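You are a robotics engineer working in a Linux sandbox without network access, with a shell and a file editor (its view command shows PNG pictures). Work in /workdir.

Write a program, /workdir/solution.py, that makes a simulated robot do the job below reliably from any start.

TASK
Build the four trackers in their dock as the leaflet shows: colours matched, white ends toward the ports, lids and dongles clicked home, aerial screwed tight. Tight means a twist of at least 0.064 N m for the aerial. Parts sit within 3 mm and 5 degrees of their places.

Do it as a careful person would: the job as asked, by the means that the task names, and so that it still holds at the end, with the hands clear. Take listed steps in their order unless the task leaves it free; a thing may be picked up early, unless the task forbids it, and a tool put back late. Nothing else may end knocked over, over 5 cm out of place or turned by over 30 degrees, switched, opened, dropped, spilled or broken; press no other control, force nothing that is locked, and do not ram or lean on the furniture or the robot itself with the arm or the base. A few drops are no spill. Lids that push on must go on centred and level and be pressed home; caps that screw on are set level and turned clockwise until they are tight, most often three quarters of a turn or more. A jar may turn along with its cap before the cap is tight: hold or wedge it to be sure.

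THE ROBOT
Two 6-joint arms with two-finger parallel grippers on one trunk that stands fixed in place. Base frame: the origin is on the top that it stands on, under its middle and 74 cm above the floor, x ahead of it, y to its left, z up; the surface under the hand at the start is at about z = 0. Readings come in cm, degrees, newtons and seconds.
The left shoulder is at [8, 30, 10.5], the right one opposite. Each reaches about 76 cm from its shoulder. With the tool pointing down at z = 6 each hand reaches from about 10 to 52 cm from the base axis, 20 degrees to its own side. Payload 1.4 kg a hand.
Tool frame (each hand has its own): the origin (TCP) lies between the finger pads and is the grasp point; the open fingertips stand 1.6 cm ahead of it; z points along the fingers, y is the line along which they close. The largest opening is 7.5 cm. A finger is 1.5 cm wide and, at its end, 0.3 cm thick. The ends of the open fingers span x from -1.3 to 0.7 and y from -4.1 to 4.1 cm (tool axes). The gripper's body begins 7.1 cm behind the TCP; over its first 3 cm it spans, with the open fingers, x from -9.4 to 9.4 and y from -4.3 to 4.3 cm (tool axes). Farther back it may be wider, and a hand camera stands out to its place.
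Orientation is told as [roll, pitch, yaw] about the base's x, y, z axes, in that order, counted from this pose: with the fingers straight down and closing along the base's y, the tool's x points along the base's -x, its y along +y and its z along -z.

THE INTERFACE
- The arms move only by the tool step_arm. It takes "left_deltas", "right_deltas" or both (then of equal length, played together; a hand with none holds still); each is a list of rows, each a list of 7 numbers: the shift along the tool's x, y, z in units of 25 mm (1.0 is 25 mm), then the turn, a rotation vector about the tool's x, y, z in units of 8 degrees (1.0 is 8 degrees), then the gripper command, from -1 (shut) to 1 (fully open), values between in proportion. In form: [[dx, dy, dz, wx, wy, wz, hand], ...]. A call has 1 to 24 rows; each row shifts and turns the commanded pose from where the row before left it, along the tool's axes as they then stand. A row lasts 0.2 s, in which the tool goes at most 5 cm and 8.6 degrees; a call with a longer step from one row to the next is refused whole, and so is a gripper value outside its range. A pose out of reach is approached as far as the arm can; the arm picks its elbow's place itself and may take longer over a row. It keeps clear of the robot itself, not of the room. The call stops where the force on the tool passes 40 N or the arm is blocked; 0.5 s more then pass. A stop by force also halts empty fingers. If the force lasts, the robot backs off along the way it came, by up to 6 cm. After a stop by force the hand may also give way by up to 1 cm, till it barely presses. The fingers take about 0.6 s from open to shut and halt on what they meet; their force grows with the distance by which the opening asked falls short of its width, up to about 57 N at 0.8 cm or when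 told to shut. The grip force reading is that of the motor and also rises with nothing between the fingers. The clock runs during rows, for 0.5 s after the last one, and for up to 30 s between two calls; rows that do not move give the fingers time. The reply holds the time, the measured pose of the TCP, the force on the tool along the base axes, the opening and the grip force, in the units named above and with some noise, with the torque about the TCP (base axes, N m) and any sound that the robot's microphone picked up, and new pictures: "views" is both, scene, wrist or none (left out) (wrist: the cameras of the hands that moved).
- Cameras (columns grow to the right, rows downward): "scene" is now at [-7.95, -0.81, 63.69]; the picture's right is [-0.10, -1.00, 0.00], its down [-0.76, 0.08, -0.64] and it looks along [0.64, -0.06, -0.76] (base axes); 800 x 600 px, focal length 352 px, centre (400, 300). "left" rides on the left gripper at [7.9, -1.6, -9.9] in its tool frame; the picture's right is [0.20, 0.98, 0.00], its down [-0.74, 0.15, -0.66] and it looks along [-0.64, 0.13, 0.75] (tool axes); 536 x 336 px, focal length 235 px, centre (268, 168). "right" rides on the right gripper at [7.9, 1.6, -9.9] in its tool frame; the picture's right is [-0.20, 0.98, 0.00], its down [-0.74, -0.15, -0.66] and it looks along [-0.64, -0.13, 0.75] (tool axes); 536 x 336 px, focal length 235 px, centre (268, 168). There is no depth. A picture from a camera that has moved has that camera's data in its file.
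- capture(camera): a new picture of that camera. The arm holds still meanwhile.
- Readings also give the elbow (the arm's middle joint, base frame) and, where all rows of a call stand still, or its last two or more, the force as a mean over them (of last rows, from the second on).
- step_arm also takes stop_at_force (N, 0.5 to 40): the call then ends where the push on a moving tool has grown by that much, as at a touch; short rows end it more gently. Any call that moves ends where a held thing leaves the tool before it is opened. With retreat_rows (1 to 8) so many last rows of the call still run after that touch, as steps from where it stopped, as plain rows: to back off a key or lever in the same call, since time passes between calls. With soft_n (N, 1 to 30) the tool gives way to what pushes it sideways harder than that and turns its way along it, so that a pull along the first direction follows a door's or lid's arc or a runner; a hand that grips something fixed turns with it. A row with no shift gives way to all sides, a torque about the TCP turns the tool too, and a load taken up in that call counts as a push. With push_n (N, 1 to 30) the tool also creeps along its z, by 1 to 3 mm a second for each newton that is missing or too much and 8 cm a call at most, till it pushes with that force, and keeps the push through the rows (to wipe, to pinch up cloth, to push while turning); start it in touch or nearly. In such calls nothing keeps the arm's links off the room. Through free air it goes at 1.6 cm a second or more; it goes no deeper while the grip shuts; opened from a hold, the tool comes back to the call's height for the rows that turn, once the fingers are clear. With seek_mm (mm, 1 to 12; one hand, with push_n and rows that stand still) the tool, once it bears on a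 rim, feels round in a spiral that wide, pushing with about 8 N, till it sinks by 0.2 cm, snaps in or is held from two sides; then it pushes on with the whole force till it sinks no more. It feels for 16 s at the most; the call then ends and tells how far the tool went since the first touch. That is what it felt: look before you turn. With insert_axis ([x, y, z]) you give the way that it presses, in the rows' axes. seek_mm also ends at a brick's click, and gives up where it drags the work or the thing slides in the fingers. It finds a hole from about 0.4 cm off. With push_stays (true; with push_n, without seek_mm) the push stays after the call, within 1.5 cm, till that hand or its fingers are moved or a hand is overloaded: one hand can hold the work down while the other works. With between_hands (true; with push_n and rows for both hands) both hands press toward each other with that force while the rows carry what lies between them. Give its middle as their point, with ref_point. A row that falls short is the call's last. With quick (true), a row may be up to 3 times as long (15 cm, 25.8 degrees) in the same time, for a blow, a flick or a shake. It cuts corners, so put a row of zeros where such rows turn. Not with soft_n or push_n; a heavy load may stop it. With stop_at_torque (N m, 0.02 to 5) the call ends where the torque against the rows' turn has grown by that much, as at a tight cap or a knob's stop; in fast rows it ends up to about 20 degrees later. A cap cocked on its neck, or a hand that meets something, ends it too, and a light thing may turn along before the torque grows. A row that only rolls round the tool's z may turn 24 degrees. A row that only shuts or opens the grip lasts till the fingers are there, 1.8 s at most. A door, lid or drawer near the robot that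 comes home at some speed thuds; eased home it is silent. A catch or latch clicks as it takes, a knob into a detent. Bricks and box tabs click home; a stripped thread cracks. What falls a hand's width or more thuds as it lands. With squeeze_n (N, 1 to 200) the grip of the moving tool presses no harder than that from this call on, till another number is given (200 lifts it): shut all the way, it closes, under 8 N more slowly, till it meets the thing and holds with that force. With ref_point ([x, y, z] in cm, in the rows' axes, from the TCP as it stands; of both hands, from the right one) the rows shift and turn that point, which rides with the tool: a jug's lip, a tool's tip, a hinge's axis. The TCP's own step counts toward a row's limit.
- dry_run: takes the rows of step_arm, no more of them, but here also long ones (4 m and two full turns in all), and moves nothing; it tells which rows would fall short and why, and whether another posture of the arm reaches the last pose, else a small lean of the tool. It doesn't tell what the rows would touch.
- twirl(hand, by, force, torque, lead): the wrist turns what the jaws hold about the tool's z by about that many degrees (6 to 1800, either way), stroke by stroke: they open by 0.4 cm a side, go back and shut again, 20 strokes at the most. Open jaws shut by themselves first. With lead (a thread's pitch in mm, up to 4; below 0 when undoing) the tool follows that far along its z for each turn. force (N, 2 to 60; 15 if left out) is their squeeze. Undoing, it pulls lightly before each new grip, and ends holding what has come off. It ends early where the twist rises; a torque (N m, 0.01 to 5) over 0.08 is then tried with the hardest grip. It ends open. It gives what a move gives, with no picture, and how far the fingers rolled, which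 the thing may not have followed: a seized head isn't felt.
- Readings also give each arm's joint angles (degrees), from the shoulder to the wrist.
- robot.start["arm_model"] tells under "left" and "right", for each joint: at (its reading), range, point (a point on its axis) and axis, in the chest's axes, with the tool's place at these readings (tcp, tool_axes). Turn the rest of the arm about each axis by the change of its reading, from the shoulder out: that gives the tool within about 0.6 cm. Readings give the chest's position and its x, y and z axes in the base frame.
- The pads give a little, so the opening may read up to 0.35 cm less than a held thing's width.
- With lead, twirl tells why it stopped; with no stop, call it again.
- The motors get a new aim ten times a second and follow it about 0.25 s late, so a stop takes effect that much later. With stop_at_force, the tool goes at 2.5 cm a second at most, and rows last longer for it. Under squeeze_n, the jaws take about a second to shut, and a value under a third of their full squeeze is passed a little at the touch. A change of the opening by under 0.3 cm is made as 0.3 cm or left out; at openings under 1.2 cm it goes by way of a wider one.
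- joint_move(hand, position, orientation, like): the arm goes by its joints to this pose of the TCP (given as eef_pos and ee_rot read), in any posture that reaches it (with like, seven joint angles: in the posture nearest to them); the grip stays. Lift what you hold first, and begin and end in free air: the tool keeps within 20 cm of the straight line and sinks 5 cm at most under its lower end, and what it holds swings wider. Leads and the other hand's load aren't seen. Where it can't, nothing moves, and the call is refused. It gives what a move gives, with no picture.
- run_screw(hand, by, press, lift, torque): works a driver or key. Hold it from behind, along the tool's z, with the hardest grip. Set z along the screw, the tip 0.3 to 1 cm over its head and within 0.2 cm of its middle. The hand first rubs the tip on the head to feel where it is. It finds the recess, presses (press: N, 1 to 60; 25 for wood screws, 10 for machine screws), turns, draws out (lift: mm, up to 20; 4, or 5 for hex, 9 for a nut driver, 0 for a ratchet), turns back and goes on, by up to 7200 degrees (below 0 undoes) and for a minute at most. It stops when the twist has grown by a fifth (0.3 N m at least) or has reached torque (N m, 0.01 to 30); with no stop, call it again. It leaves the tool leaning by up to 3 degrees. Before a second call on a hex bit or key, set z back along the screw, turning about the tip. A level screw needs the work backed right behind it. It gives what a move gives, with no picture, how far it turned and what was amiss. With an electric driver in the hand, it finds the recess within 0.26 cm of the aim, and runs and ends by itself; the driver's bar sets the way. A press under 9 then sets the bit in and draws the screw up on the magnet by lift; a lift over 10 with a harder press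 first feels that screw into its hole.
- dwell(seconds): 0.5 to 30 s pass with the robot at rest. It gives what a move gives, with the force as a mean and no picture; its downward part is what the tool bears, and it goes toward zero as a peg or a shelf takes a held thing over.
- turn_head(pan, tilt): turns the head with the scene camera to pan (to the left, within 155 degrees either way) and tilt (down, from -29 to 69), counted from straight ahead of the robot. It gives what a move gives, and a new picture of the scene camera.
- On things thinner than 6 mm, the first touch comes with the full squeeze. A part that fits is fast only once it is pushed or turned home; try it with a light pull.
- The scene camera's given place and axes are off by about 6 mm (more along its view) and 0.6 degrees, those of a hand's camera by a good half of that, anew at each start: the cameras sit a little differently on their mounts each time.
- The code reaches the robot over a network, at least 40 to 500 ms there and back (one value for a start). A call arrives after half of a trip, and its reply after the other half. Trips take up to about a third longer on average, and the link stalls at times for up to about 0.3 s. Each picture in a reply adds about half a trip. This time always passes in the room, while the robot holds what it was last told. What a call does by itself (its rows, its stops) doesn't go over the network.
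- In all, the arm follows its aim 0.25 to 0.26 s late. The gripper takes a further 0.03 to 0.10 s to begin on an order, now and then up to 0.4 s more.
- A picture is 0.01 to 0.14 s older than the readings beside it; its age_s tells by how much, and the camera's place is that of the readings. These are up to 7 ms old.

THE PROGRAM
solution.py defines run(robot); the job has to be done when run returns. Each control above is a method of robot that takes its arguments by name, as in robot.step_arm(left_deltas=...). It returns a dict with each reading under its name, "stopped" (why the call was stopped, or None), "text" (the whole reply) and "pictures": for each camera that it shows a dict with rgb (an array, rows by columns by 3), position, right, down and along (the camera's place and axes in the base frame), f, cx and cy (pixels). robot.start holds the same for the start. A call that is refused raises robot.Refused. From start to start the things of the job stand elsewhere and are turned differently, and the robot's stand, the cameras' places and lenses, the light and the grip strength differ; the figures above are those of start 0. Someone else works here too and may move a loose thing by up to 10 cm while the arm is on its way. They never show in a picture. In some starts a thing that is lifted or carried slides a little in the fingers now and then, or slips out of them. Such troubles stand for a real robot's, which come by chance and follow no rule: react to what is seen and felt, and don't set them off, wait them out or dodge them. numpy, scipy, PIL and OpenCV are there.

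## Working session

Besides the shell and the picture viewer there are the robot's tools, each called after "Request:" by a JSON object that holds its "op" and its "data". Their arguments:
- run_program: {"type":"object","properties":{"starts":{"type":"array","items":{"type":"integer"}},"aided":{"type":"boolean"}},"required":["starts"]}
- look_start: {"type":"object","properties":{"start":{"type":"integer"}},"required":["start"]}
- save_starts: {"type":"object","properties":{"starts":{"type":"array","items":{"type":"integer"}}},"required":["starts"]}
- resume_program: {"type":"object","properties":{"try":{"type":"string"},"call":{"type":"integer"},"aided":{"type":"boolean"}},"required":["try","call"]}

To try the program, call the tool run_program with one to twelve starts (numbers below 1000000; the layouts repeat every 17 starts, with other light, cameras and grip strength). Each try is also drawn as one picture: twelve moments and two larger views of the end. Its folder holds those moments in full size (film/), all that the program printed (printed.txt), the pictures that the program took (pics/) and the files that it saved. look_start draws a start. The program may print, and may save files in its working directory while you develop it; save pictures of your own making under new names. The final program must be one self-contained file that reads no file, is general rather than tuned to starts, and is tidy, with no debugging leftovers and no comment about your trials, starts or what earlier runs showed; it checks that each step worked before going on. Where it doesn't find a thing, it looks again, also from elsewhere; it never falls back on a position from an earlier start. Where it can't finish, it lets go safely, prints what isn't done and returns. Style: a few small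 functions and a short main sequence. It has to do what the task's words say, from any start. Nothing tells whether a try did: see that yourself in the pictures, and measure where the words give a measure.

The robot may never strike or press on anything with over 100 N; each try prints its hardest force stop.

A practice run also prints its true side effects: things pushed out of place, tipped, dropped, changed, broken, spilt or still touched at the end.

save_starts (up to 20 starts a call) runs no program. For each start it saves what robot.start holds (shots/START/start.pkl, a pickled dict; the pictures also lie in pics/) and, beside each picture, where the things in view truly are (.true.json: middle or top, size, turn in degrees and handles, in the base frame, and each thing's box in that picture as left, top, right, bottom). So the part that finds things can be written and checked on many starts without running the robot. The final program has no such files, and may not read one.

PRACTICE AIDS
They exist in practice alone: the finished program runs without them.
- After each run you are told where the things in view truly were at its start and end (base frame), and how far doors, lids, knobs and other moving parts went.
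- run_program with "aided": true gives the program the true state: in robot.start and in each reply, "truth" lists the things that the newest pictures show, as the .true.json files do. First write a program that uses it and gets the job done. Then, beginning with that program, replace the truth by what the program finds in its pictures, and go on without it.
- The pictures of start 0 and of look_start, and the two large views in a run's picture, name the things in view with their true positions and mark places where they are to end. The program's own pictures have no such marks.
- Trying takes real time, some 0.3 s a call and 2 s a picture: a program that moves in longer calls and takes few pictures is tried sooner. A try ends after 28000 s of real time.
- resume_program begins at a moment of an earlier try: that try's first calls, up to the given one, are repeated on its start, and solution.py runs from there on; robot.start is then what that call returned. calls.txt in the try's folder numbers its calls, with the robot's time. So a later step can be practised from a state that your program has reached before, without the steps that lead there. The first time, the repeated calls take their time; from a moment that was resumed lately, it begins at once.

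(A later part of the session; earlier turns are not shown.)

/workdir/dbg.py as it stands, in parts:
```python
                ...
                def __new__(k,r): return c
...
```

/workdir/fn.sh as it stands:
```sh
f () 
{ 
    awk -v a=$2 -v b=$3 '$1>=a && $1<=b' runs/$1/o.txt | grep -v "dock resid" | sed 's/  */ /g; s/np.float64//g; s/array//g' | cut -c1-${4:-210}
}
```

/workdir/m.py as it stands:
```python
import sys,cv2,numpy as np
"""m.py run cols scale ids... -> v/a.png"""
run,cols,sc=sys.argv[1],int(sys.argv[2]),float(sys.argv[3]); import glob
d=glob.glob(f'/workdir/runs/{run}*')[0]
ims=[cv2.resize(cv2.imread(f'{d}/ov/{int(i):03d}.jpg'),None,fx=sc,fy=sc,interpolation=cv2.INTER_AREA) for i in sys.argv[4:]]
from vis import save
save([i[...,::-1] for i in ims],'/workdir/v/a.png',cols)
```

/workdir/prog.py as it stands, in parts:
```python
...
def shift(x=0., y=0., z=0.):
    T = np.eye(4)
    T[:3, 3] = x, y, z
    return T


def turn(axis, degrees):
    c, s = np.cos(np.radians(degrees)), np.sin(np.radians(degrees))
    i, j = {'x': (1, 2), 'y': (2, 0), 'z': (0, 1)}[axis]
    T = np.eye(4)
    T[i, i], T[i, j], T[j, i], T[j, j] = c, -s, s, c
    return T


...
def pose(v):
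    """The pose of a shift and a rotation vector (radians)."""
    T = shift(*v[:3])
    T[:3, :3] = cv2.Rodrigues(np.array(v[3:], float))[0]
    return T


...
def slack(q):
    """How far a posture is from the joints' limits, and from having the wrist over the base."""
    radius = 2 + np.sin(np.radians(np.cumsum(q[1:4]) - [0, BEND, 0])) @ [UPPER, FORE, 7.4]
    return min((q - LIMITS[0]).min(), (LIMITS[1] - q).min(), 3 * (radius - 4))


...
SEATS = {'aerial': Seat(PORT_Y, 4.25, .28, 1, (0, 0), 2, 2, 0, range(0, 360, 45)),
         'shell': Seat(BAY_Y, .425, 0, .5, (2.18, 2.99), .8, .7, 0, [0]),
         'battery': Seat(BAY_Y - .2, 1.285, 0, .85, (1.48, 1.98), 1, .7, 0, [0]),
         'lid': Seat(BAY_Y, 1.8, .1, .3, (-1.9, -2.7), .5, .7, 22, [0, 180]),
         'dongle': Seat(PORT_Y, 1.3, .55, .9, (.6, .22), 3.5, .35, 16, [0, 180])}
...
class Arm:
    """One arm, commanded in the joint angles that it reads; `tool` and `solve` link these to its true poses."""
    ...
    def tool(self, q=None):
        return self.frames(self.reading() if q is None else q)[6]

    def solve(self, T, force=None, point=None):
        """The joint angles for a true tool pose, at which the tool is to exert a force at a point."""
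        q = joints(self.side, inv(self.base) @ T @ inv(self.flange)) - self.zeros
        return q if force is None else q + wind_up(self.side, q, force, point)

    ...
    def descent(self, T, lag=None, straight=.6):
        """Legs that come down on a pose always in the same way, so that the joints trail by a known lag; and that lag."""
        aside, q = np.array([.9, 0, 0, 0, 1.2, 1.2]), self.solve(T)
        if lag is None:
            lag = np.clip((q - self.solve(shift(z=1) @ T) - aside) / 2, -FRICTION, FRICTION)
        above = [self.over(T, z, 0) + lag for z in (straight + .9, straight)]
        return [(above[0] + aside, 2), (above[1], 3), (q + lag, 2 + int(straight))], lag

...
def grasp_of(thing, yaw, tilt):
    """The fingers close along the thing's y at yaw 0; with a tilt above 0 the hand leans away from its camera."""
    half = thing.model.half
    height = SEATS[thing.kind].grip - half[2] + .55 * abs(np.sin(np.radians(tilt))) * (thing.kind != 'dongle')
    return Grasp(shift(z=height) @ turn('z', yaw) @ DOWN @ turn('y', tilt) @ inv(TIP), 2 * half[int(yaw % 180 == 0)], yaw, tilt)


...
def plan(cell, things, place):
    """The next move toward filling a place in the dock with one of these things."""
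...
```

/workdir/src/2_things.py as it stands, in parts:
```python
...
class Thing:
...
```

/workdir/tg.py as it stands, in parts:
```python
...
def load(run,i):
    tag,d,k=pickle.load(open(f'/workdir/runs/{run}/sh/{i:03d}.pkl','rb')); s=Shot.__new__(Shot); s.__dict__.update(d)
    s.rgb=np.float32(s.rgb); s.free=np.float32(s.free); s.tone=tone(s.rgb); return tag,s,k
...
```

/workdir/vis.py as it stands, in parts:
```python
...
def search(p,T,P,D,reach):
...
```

```bash
cd /workdir; . ./fn.sh; f 063_start248 81 195 200
```

```text
 81 347 anchor: tool off command mm [-152.5, 288.6, 108.1] deg [-3.9, -7.9, -41.3] lean 9.1
 83 349 cmd [ 52.3 53.13 34.89 72.14 83.71 -18.44] read [ 52.21 53.79 34.98 71.83 83.89 -18.43] robot [52.2, 53.8, 0.0, 35.0, 71.8, 83.8, -18.4] [2.4, 3.2, 0.7]
 84 350 cmd [ 52.3 55.53 30. 74.64 83.71 -18.44] read [ 52.3 53.92 31.86 73.33 83.85 -18.45] robot [52.3, 53.7, 0.0, 32.4, 73.0, 83.9, -18.4] [-1.5, -1.1, -0.6]
 85 352 cmd [ 52.3 57. 27. 76.17 83.71 -18.44] read [ 52.29 54.59 30.87 73.75 83.91 -18.38] robot [52.3, 54.6, 0.0, 30.8, 73.8, 83.9, -18.4] [-0.8, -1.3, -1.1]
 86 353 cmd [ 52.3 57.98 25. 77.19 83.71 -18.44] read [ 52.34 55.81 28.49 74.91 83.89 -18.43] robot [52.3, 55.9, 0.0, 28.3, 75.0, 83.9, -18.4] [-1.3, -1.7, -1.8]
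 87 354 cmd [ 52.3 58.71 23.5 77.95 83.71 -18.44] read [ 52.26 56. 28.16 75.05 83.9 -18.41] robot [52.3, 55.9, 0.0, 28.3, 75.0, 83.9, -18.4] [-1.1, -1.5, -1.7]
 88 355 cmd [ 52.3 59.4 22.1 78.67 83.71 -18.44] read [ 52.25 56.83 26.34 76.05 83.9 -18.42] robot [52.2, 56.9, 0.0, 26.2, 76.1, 83.9, -18.4] [-1.8, -1.3, -1.0]
 89 357 cmd [ 52.3 57.98 25. 77.19 83.71 -18.44] read [ 52.28 57.76 26.61 76.44 83.88 -18.39] robot [52.3, 57.6, 0.0, 26.8, 76.3, 83.9, -18.4] [0.6, 2.0, 0.7]
 90 358 cmd [ 52.3 53.57 34. 72.6 83.71 -18.44] read [ 52.26 53.99 33.67 72.75 83.81 -18.46] robot [52.3, 54.1, 0.0, 33.5, 72.8, 83.9, -18.4] [1.8, 2.1, 1.1]
 91 359 cmd [ 52.3 58.96 23. 78.21 83.71 -18.44] read [ 52.32 57.63 25.16 76.33 83.85 -18.44] robot [52.3, 57.6, 0.0, 25.3, 76.2, 83.9, -18.4] [-1.7, -2.2, 0.1]
 92 360 cmd [ 52.3 53.57 34. 72.6 83.71 -18.44] read [ 52.37 53.78 34.87 72.17 83.88 -18.41] robot [52.4, 54.0, 0.0, 34.5, 72.4, 83.9, -18.4] [1.9, 2.9, -0.1]
 93 362 cmd [ 52.3 57.49 26. 76.68 83.71 -18.44] read [ 52.29 55.7 29.52 74.74 83.88 -18.38] robot [52.3, 56.1, 0.0, 28.8, 75.1, 83.9, -18.4] [-2.4, -2.6, -0.3]
 94 363 cmd [ 52.3 53.57 34. 72.6 83.71 -18.44] read [ 52.33 54.08 33.78 72.74 83.9 -18.42] robot [52.3, 54.0, 0.0, 33.9, 72.7, 83.9, -18.4] [2.1, 2.0, 0.8]
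 94 363 fast
 95 365 cmd [ 52.3 57.98 25. 77.19 83.71 -18.44] read [ 52.44 57.19 25.69 76.77 83.87 -18.11] robot [52.4, 57.0, 0.0, 26.0, 76.6, 83.9, -18.1] [1.0, 0.9, -0.2]
 96 367 cmd [ 52.3 53.57 34. 72.6 83.71 -18.44] read [ 52.48 52.62 35.51 71.61 83.95 -18.27] robot [52.5, 52.7, 0.0, 35.4, 71.7, 83.9, -18.3] [-1.9, -3.1, -0.8]
 97 369 cmd [ 52.3 58.96 23. 78.21 83.71 -18.44] read [ 52.45 57.58 24.73 75.97 83.84 -18.21] robot [52.5, 57.5, 0.0, 24.9, 75.9, 83.9, -18.2] [-2.3, -2.2, -1.8]
 98 371 cmd [ 52.3 53.57 34. 72.6 83.71 -18.44] read [ 52.41 52.8 33.13 72.15 83.82 -18.32] robot [52.4, 52.6, 0.0, 33.6, 71.9, 83.9, -18.3] [0.3, 0.4, 1.2]
```

```bash
cd /workdir; export OMP_NUM_THREADS=1; cat > t41.py <<'EOF'
from tg import *
d,arms,(loose,fitted),n=pickle.load(open('runs/060_start248/ck/81.pkl','rb'))
a=Arm.__new__(Arm); a.__dict__.update(arms[1])
tag,s,k=load('060_start248',18); T0=k['T']; th=Thing(k['name'],T0); g=grasp_of(th,180,-8)
for T in (T0,T0@pose([-.12,.16,.19,*np.radians([.2,.1,-.1])])):
    H=shift(z=1.6)@T@g.T; legs,lag=a.descent(H); print(a.solve(H),[l[0] for l in legs],lag)
    legs,lag=a.descent(T@g.T,None,1.4); print('land',a.solve(T@g.T),[l[0] for l in legs],lag)
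q=np.array([52.2,62.1,23.7,75.0,83.6,-18.6]); print(a.tool(q)[:3,3],H[:3,3],s.T[:3,3])
EOF
python3 t41.py
```

```text
[ 52.44  61.2   28.18  77.57  83.63 -18.52] [array([ 53.1 ,  58.93,  28.53,  77.3 ,  84.43, -17.67]), array([ 52.2 ,  59.96,  28.53,  77.3 ,  83.23, -18.87]), array([ 52.2 ,  60.65,  28.53,  77.3 ,  83.23, -18.87])] [-0.24 -0.55  0.35 -0.27 -0.4  -0.35]
land [ 52.47  59.31  35.52  72.12  83.63 -18.48] [array([ 53.13,  56.17,  35.87,  71.85,  84.43, -17.63]), array([ 52.2 ,  60.37,  29.66,  76.51,  83.23, -18.86]), array([ 52.23,  58.82,  35.87,  71.85,  83.23, -18.83])] [-0.24 -0.49  0.35 -0.27 -0.4  -0.35]
[ 52.36  62.43  25.35  79.01  83.78 -18.51] [array([ 53.02,  60.15,  25.7 ,  78.74,  84.58, -17.66]), array([ 52.12,  61.19,  25.7 ,  78.74,  83.38, -18.86]), array([ 52.12,  61.88,  25.7 ,  78.74,  83.38, -18.86])] [-0.24 -0.55  0.35 -0.27 -0.4  -0.35]
land [ 52.39  60.01  33.75  73.03  83.79 -18.47] [array([ 53.05,  56.82,  34.1 ,  72.76,  84.59, -17.62]), array([ 52.12,  61.42,  27.07,  77.84,  83.38, -18.86]), array([ 52.15,  59.46,  34.1 ,  72.76,  83.39, -18.82])] [-0.24 -0.55  0.35 -0.27 -0.4  -0.35]
[39.18 10.25  5.42] [37.75  8.52  4.39] [33.2   0.02 12.89]
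```

```bash
cd /workdir; export OMP_NUM_THREADS=1; cat > t42.py <<'EOF'
"""first-try insertion result against posture"""
from tg import *
import glob,re
R=[]
for d in sorted(sum((glob.glob('runs/%s*/o.txt'%p) for p in sys.argv[1:]),[])):
    run=d.split('/')[1]; plan=None
    for l in open(d):
        if '=== install' in l: ck=int(l.split()[0])
        m=re.search(r"plan \S+ (\w+) \('(\w+)', (\S+)\).* yaw (\S+) tilt (\S+) (\S+) cost (\S+) +\[ *(\S+) +(\S+) *\]",l)
        if m and 'ASIDE' not in l: plan=m
        m=re.search(r'feel_in (\w+) mm (\[.*?\])',l)
        if m and plan:
            try: D,arms,_,_=pickle.load(open(f'runs/{run}/ck/{ck}.pkl','rb'))
            except Exception: continue
            a=Arm.__new__(Arm); a.__dict__.update(arms[plan[1]=='right']); kind=plan[2]; th=Thing((kind,eval(plan[3])),np.eye(4)); best=None
            for ang in SEATS[kind].turns:
                T=D['dock']@shift(float(plan[8]),float(plan[9]),SEATS[kind].z)@turn('z',-ang)@grasp_of(th,int(plan[4]),int(plan[6])).T; q=a.solve(T)
                if best is None or slack(q)>slack(best): best=q
            R.append((run,l.split()[0],kind,m[1]=='True',best,m[2],int(plan[6]))); plan=None
for j,edges in((2,[0,35,45,60,80,110,180]),(3,[-90,40,60,70,76,80,84,90]),(4,[0,60,75,105,120,180])):
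    print('joint',j,' '.join('%d-%d: %d/%d'%(a,b,sum(not r[3] for r in R if a<=r[4][j]<b),sum(1 for r in R if a<=r[4][j]<b)) for a,b in zip(edges,edges[1:])))
for r in R:
    if not r[3] and r[0][:3] in('059','060'): print(*r[:3],r[4].round(),r[5],r[6])
EOF
python3 t42.py 055 057 059 060; python3 m.py 060_start251 2 0.55 100 102 103 104
```

```text
joint 2 0-35: 0/0 35-45: 1/8 45-60: 3/17 60-80: 7/39 80-110: 23/179 110-180: 14/207
joint 3 -90-40: 0/4 40-60: 14/161 60-70: 30/251 70-76: 4/26 76-80: 0/8 80-84: 0/0 84-90: 0/0
joint 4 0-60: 0/2 60-75: 4/17 75-105: 44/412 105-120: 0/18 120-180: 0/1
059_start243 470 dongle [ 19.  23.  90.  65.  90. -86.] [-0.5, -0.7, 8.2] 0
059_start243 566 dongle [ 16.  22.  90.  65.  82. -90.] [13.7, -17.6, 12.9] -8
059_start243 751 dongle [23. 34. 74. 71. 90.  7.] [1.1, -1.1, 9.4] 0
059_start244 302 dongle [ -4.  15. 101.  61.  89.  -1.] [-2.2, 2.1, 10.3] -8
059_start244 403 dongle [ 20.  12. 104.  53.  95.  23.] [2.0, -1.7, 10.0] -16
059_start246 417 dongle [  5.  16. 100.  63.  89.   5.] [0.4, -3.6, 9.0] 0
059_start247 180 shell [ 52.  47.  56.  57.  72. -42.] [-0.5, -3.9, 2.6] -24
059_start247 267 battery [ 53.  48.  52.  60.  72. -42.] [-5.5, 1.0, 6.2] -24
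059_start247 422 dongle [ 73.  10. 106.  63.  91. -10.] [4.8, -9.8, 8.4] 0
059_start248 214 battery [ 59.  55.  37.  76. 103.  58.] [-6.4, 3.3, 4.1] -16
059_start248 299 lid [27. 18. 98. 59. 87. 32.] [-1.7, 4.4, 1.3] 0
059_start249 251 lid [  6.   1. 120.  62.  88.  92.] [4.5, -2.4, 3.1] 0
060_start250 98 shell [ 18.  -7. 129.  58.  83. -79.] [0.7, 2.0, 3.9] -8
060_start251 239 battery [  70.   40.   66.   70.   96. -110.] [3.9, 9.6, 5.8] 8
060_start251 368 dongle [ 88. -13. 130.  68.  90.  -2.] [-0.1, -2.0, 8.2] 8
060_start252 302 dongle [ 5. 22. 91. 60. 92. 20.] [0.1, -11.7, 7.6] -8
060_start252 404 dongle [ 32.  41.  62.  66. 101.  46.] [3.7, 18.5, -1.7] -16
060_start254 185 battery [ 57.  42.  61.  65.  82. -34.] [2.4, -6.8, 6.7] -16
060_start254 412 dongle [32. 25. 86. 62. 94. 27.] [3.5, 8.3, 7.4] -8
```

View /workdir/v/a.png

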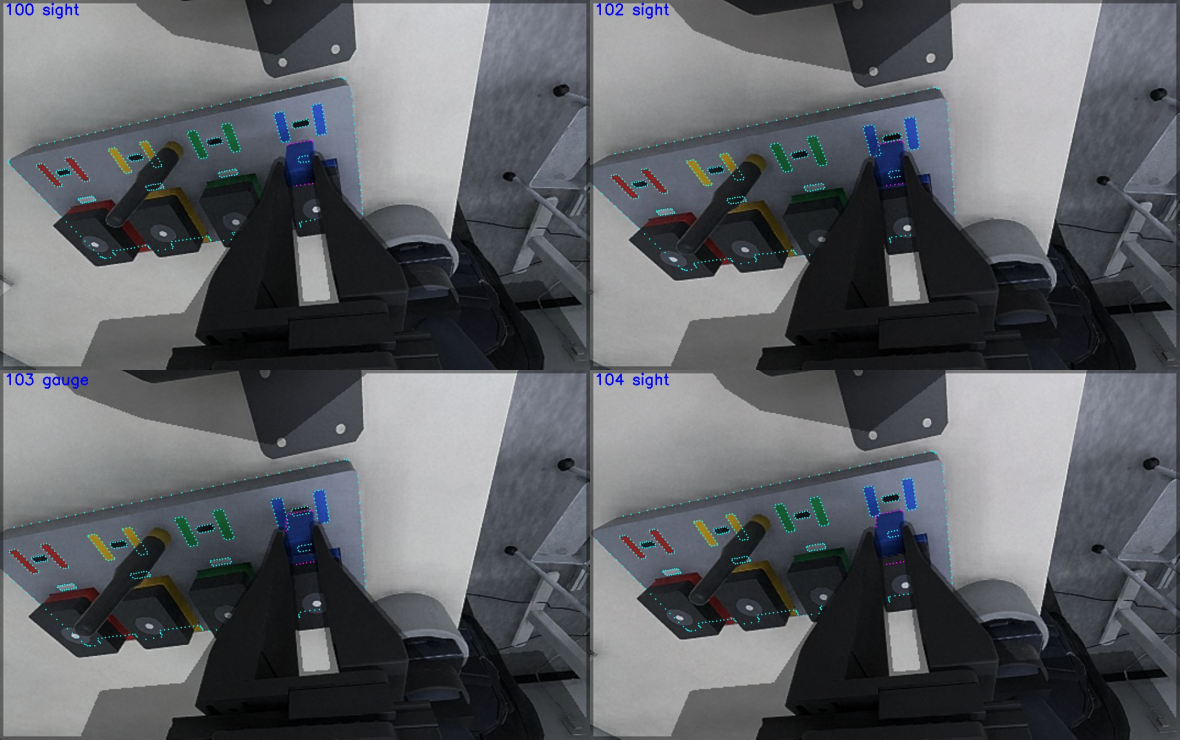

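```bash
cd /workdir && wc -l src/*.py && cat src/4_arm.py
```

```text
   185 src/1_geometry.py
   182 src/2_things.py
   490 src/3_vision.py
   207 src/4_arm.py
   273 src/5_cell.py
   274 src/6_plan.py
   418 src/7_work.py
  2029 total
# ---------------------------------------------------------------- An arm

SWEEP = np.array([.45, .4, .35, .2, .15, .1])  # about how far a degree of each joint moves the hand


def wander(ends, clear):
    """A way between two postures: random branches grow from both till they meet, then corners are cut."""
    trees = [[[q]] for q in ends]
    nearest = lambda tree, q: tree[norm((np.array([path[-1] for path in tree]) - q) * SWEEP, axis=1).argmin()]
    for n in range(4000):
        aim = np.average([*ends, [ends[n % 2][0], *PARK[1:]]], 0, rng.random(3) ** 2) + rng.normal(0, [25, 30, 30, 35, 30, 35])
        path = nearest(trees[n % 2], aim)
        step = path[-1] + (aim - path[-1]) * min(1, rng.uniform(2, 14) / norm((aim - path[-1]) * SWEEP))
        if clear(path[-1], step):
            trees[n % 2].append(path + [step])
            other = nearest(trees[1 - n % 2], step)
            if clear(step, other[-1]):
                way = (path + [step] + other[::-1])[::1 - n % 2 * 2]
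                for i in range(len(way)):
                    del way[i + 1:next((j for j in range(len(way) - 1, i + 1, -1) if clear(way[i], way[j])), 0)]
                return way
    raise Trouble('an arm found no clear way')


class Arm:
    """One arm, commanded in the joint angles that it reads; `tool` and `solve` link these to its true poses."""

    def __init__(self, cell, name):
        self.cell, self.name, self.side, self.balls = cell, name, SIDE[name], hand_balls(name)
        self.mount = camera_mount(cell.reply['pictures'][name], name)[0]
        self.command, self.opening, self.held, self.refused = self.reading(), 7.5, None, []
        self.assume(np.zeros(18))

    def assume(self, error):
        """Takes it that the base, the joints' zeros and the hand are off by this much."""
        self.base, self.zeros, self.flange = about([6, 30 * self.side, 10.5], pose(error[:6])), error[6:12], pose(error[12:])

    def read(self, what):
        return self.cell.reply[f'{self.name}_{what}']

    def reading(self):
        roll, pitch, yaw = self.read('ee_rot')
        return joints(self.side, shift(*self.read('eef_pos')) @ turn('z', yaw) @ turn('y', pitch) @ turn('x', roll) @ DOWN)

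    def frames(self, q):
        F = self.base @ np.array(links(self.side, q + self.zeros))
        F[6] = F[6] @ self.flange
        return F

    def tool(self, q=None):
        return self.frames(self.reading() if q is None else q)[6]

    def solve(self, T, force=None, point=None):
        """The joint angles for a true tool pose, at which the tool is to exert a force at a point."""
        q = joints(self.side, inv(self.base) @ T @ inv(self.flange)) - self.zeros
        return q if force is None else q + wind_up(self.side, q, force, point)

    def over(self, T, height, least=1.7):
        """Joint angles for a height over a pose: straight above it where the arm reaches that, else leaning back."""
        for straight in (height, min(height, least)):
            q = self.solve(shift(z=straight) @ T)
            if slack(q) > 2.5:
                break
        return q - [0, np.degrees((height - straight) / norm(T[:2, 3] - [6, 30 * self.side])), 0, 0, 0, 0]

    def limbs(self, q):
        """The arm as obstacles."""
        F = self.frames(q)
        return [capsule(F[1, :3, 3], F[2, :3, 3], 5), capsule(apply(F[2], [-4, 0, 0]), F[3, :3, 3], 6),
                capsule(F[3, :3, 3], apply(F[6], [-4, 0, -9]), 6), block(F[6] @ shift(0, 0, -5), [9.5, 7, 7], 1)]

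    def spread(self, opening):
        return self.balls[:, :3] + self.balls[:, 4:] * [0, opening / 2, 0]

    def clearance(self, q, blocks, opening, load=(), floor=0.):
        """The least gap that the arm, with points of a load, keeps from obstacles and the table."""
        F = self.frames(q)
        hand, radii = apply(F[6], np.vstack([self.spread(opening), *load])), np.r_[self.balls[:, 3], np.zeros(len(load))]
        near = blocks[distances(apply(F[6], [[0, 0, -7]]), blocks)[:, 0] < 21]
        gaps = np.minimum(distances(hand, near).min(0, initial=99), hand[:, 2] - floor) - radii
        limb = np.vstack([np.linspace(apply(F[2], [-4, 0, 0]), F[3, :3, 3], 5), F[[2, 4], :3, 3]])
        return min(gaps.min(), distances(limb, blocks).min() - 4.5)

    def self_clearance(self, q, opening):
        """The gap between the hand and the robot's body, as the robot reckons it for a command."""
        F = links(self.side, q)
        body = np.array([*KEEP_OUT, block(F[1] @ shift(z=UPPER / 2), [0, 0, UPPER / 2], 3.3)])
        gap = (distances(apply(F[6], self.spread(opening)), body) - self.balls[:, 3]).min()
        return min([gap] + [2 * norm((q - refused) * SWEEP) - 4 for refused in self.refused])

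    def blind(self, tool, point, blocks):
        """Tells if an obstacle stands between the camera and a point."""
        return distances(np.linspace(point, apply(tool, self.mount[:3, 3]), 25)[2:], blocks).min() < .2

    # Moving

    def play(self, *legs, look=False, lenient=False, **options):
        """Runs straight in the joints through legs, each its end and its least number of rows.

        With `lenient` the move may fall short or end early, as when the arm only presses on something.
        """
        way = [self.command]
        for end, least in legs:
            end = np.clip(end, *LIMITS + [[.3], [-.3]])
            path = [links(self.side, q)[6] for q in np.linspace(way[-1], end, 9)]
            pace = np.max([apart(a, b) for a, b in zip(path, path[1:])], axis=0) * 8 / [3.2, 7]
            way += list(np.linspace(way[-1], end, max(least, int(pace.max()) + 1) + 1)[1:])
        path, rest = [links(self.side, q)[6] for q in way[:25]], [(q, 1) for q in way[25:]]
        steps = [vector(inv(a) @ b) / ([2.5] * 3 + [np.radians(8)] * 3) for a, b in zip(path, path[1:])]
        rows = {f'{self.name}_deltas': [[*step.tolist(), self.opening / 3.75 - 1] for step in steps]}
        reply = self.cell.call('step_arm', **rows, **({'views': 'wrist'} if look and not rest else {}), **options)
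        self.command = aim = way[len(steps)]
        if reply['stopped'] or 'out of reach' in reply['text']:
            self.anchor()
            if 'left the tool' in reply['text']:
                raise Trouble('it has slipped from the fingers')
            if not lenient and (reply['stopped'] or norm((aim - self.command) * SWEEP) > 1):
                self.refused += [aim] * ("the robot's body" in reply['text'])
                raise Trouble(f"the {self.name} arm stopped: {reply['stopped'] or 'out of reach'}")
            rest = [] if reply['stopped'] else rest or [(self.command, 1)] * look
        if rest:
            return self.play(*rest, look=look, lenient=lenient, **options)
        return self.shot() if look else None

    def grip(self, opening, **options):
        self.opening = min(opening, 7.5)
        return self.play((self.command, 1), **options)

    def anchor(self):
        """Makes the robot's commanded pose agree with `command` again."""
        self.command = self.reading()
        self.cell.call('joint_move', hand=self.name, position=self.read('eef_pos'), orientation=self.read('ee_rot'),
                       like=self.read('joint angles'))

    def route(self, goal, opening, margin):
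        """Joint angles that lead to the goal clear of everything, on as low a way as is found."""
        blocks, ends = self.cell.obstacles(self), np.array([self.command, goal])
        load = apply(self.held.T, CORNERS * self.held.model.half) if self.held else ()
        gap = lambda q: min(self.clearance(q, blocks, opening, load, 1.5), self.self_clearance(q, opening) - .3)
        least, room = np.array([gap(q) for q in ends]) - .1, min(0, slack(self.command) - .1)

        def clear(a, b):
            return all(slack(q) > room and gap(q) > min(margin, *(least + .04 * abs(q - ends).max(1)))
                       for q in rng.permutation(np.linspace(a, b, int(abs(b - a) @ SWEEP) + 2)))

        lifted = [[self.over(self.tool(q), z) for q in ends] for z in (3, 6, 10)]
        raised = [ends - [0, angle, 0, 0, 0, 0] for angle in (12, 25, 40)]
        for vias in [[], *([np.mean(pair, 0)] for pair in lifted), *lifted, *raised, np.c_[ends[:, :1], [PARK[1:]] * 2]]:
            path = [self.command, *vias, goal]
            if all(slack(q) > 0 for q in vias) and all(clear(a, b) for a, b in zip(path, path[1:])):
                return path[1:]
        return wander(ends, clear)[1:]

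    def travel(self, goal, opening=None, margin=1.5, look=False):
        opening = self.opening if opening is None else min(opening, 7.5)
        path = self.route(goal, opening, margin)
        self.opening = opening
        return self.play(*((q, 2) for q in path), look=look)

    def descent(self, T, lag=None, straight=.6):
        """Legs that come down on a pose always in the same way, so that the joints trail by a known lag; and that lag."""
        aside, q = np.array([.9, 0, 0, 0, 1.2, 1.2]), self.solve(T)
        if lag is None:
            lag = np.clip((q - self.solve(shift(z=1) @ T) - aside) / 2, -FRICTION, FRICTION)
        above = [self.over(T, z, 0) + lag for z in (straight + .9, straight)]
        return [(above[0] + aside, 2), (above[1], 3), (q + lag, 2 + int(straight))], lag

    def hover(self, T, lag=None):
        """Comes down to a pose in free air; gives the picture from there and a better lag."""
        legs, lag = self.descent(T, lag)
        return self.play(*legs, look=True), lag + .6 * (self.solve(T) - self.reading())

    def land(self, T, lag=None):
        """Comes down to a pose and makes up for what it falls short. Tells if the fingers got there and nothing twists them."""
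        self.play(*self.descent(T, lag, 1.4)[0])
        leeway = .45 if (T @ TIP)[2, 3] < .65 else .12  # right over the table, the fingers cannot get too low
        for tries in range(6):
            miss, twist = (T @ TIP - self.tool() @ TIP)[:3, 3], np.degrees(abs(vector(inv(T) @ self.tool())[3:]))
            if (-.12 < miss[2] < leeway and norm(miss[:2]) < .3) or twist.max() > 1.5 or tries == 5:
                return miss[2] > -.25 and twist[0] < 1.5
            miss[2] *= miss[2] < 0 or miss[2] > leeway
            self.play((self.solve(shift(*.8 * miss) @ self.tool(self.command)), 1))

    def touch_down(self):
        """Goes down in small steps till the arm stays behind its command. Tells if that was before the fingers got low."""
        first = None
        while (self.tool() @ TIP)[2, 3] > 1.8:
            self.play((self.solve(shift(z=-.4) @ self.tool(self.command)), 2))
            behind = self.tool()[2, 3] - self.tool(self.command)[2, 3]
            first = behind if first is None else first
            if behind > first + .65:
                return True
        return False

    def rise(self, height, look=False):
        T = self.tool(self.command)
        return self.play(*((self.over(T, z), 2) for z in (min(1.5, height / 2), height)), look=look)

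    def shot(self):
        q, width = self.reading(), self.read('width')
        hand = [(FINGER[part] + [0, width / 2, 0]) * [1, s, 1] for s in (-1, 1) for part in ([0, 1, 2, 4, 5, 6], [2, 3, 5, 6])]
        hand.append([[x, y, z] for x, z in ((1, -6.5), (0, -14)) for y in (-6.5, 6.5)])
        picture = self.cell.reply['pictures'][self.name]
        hidden = [apply(self.tool(q), part) for part in hand] + [outline(self.limbs(q)[0])]
        return Shot(picture, lambda: self.tool(q) @ self.mount, hidden)
```

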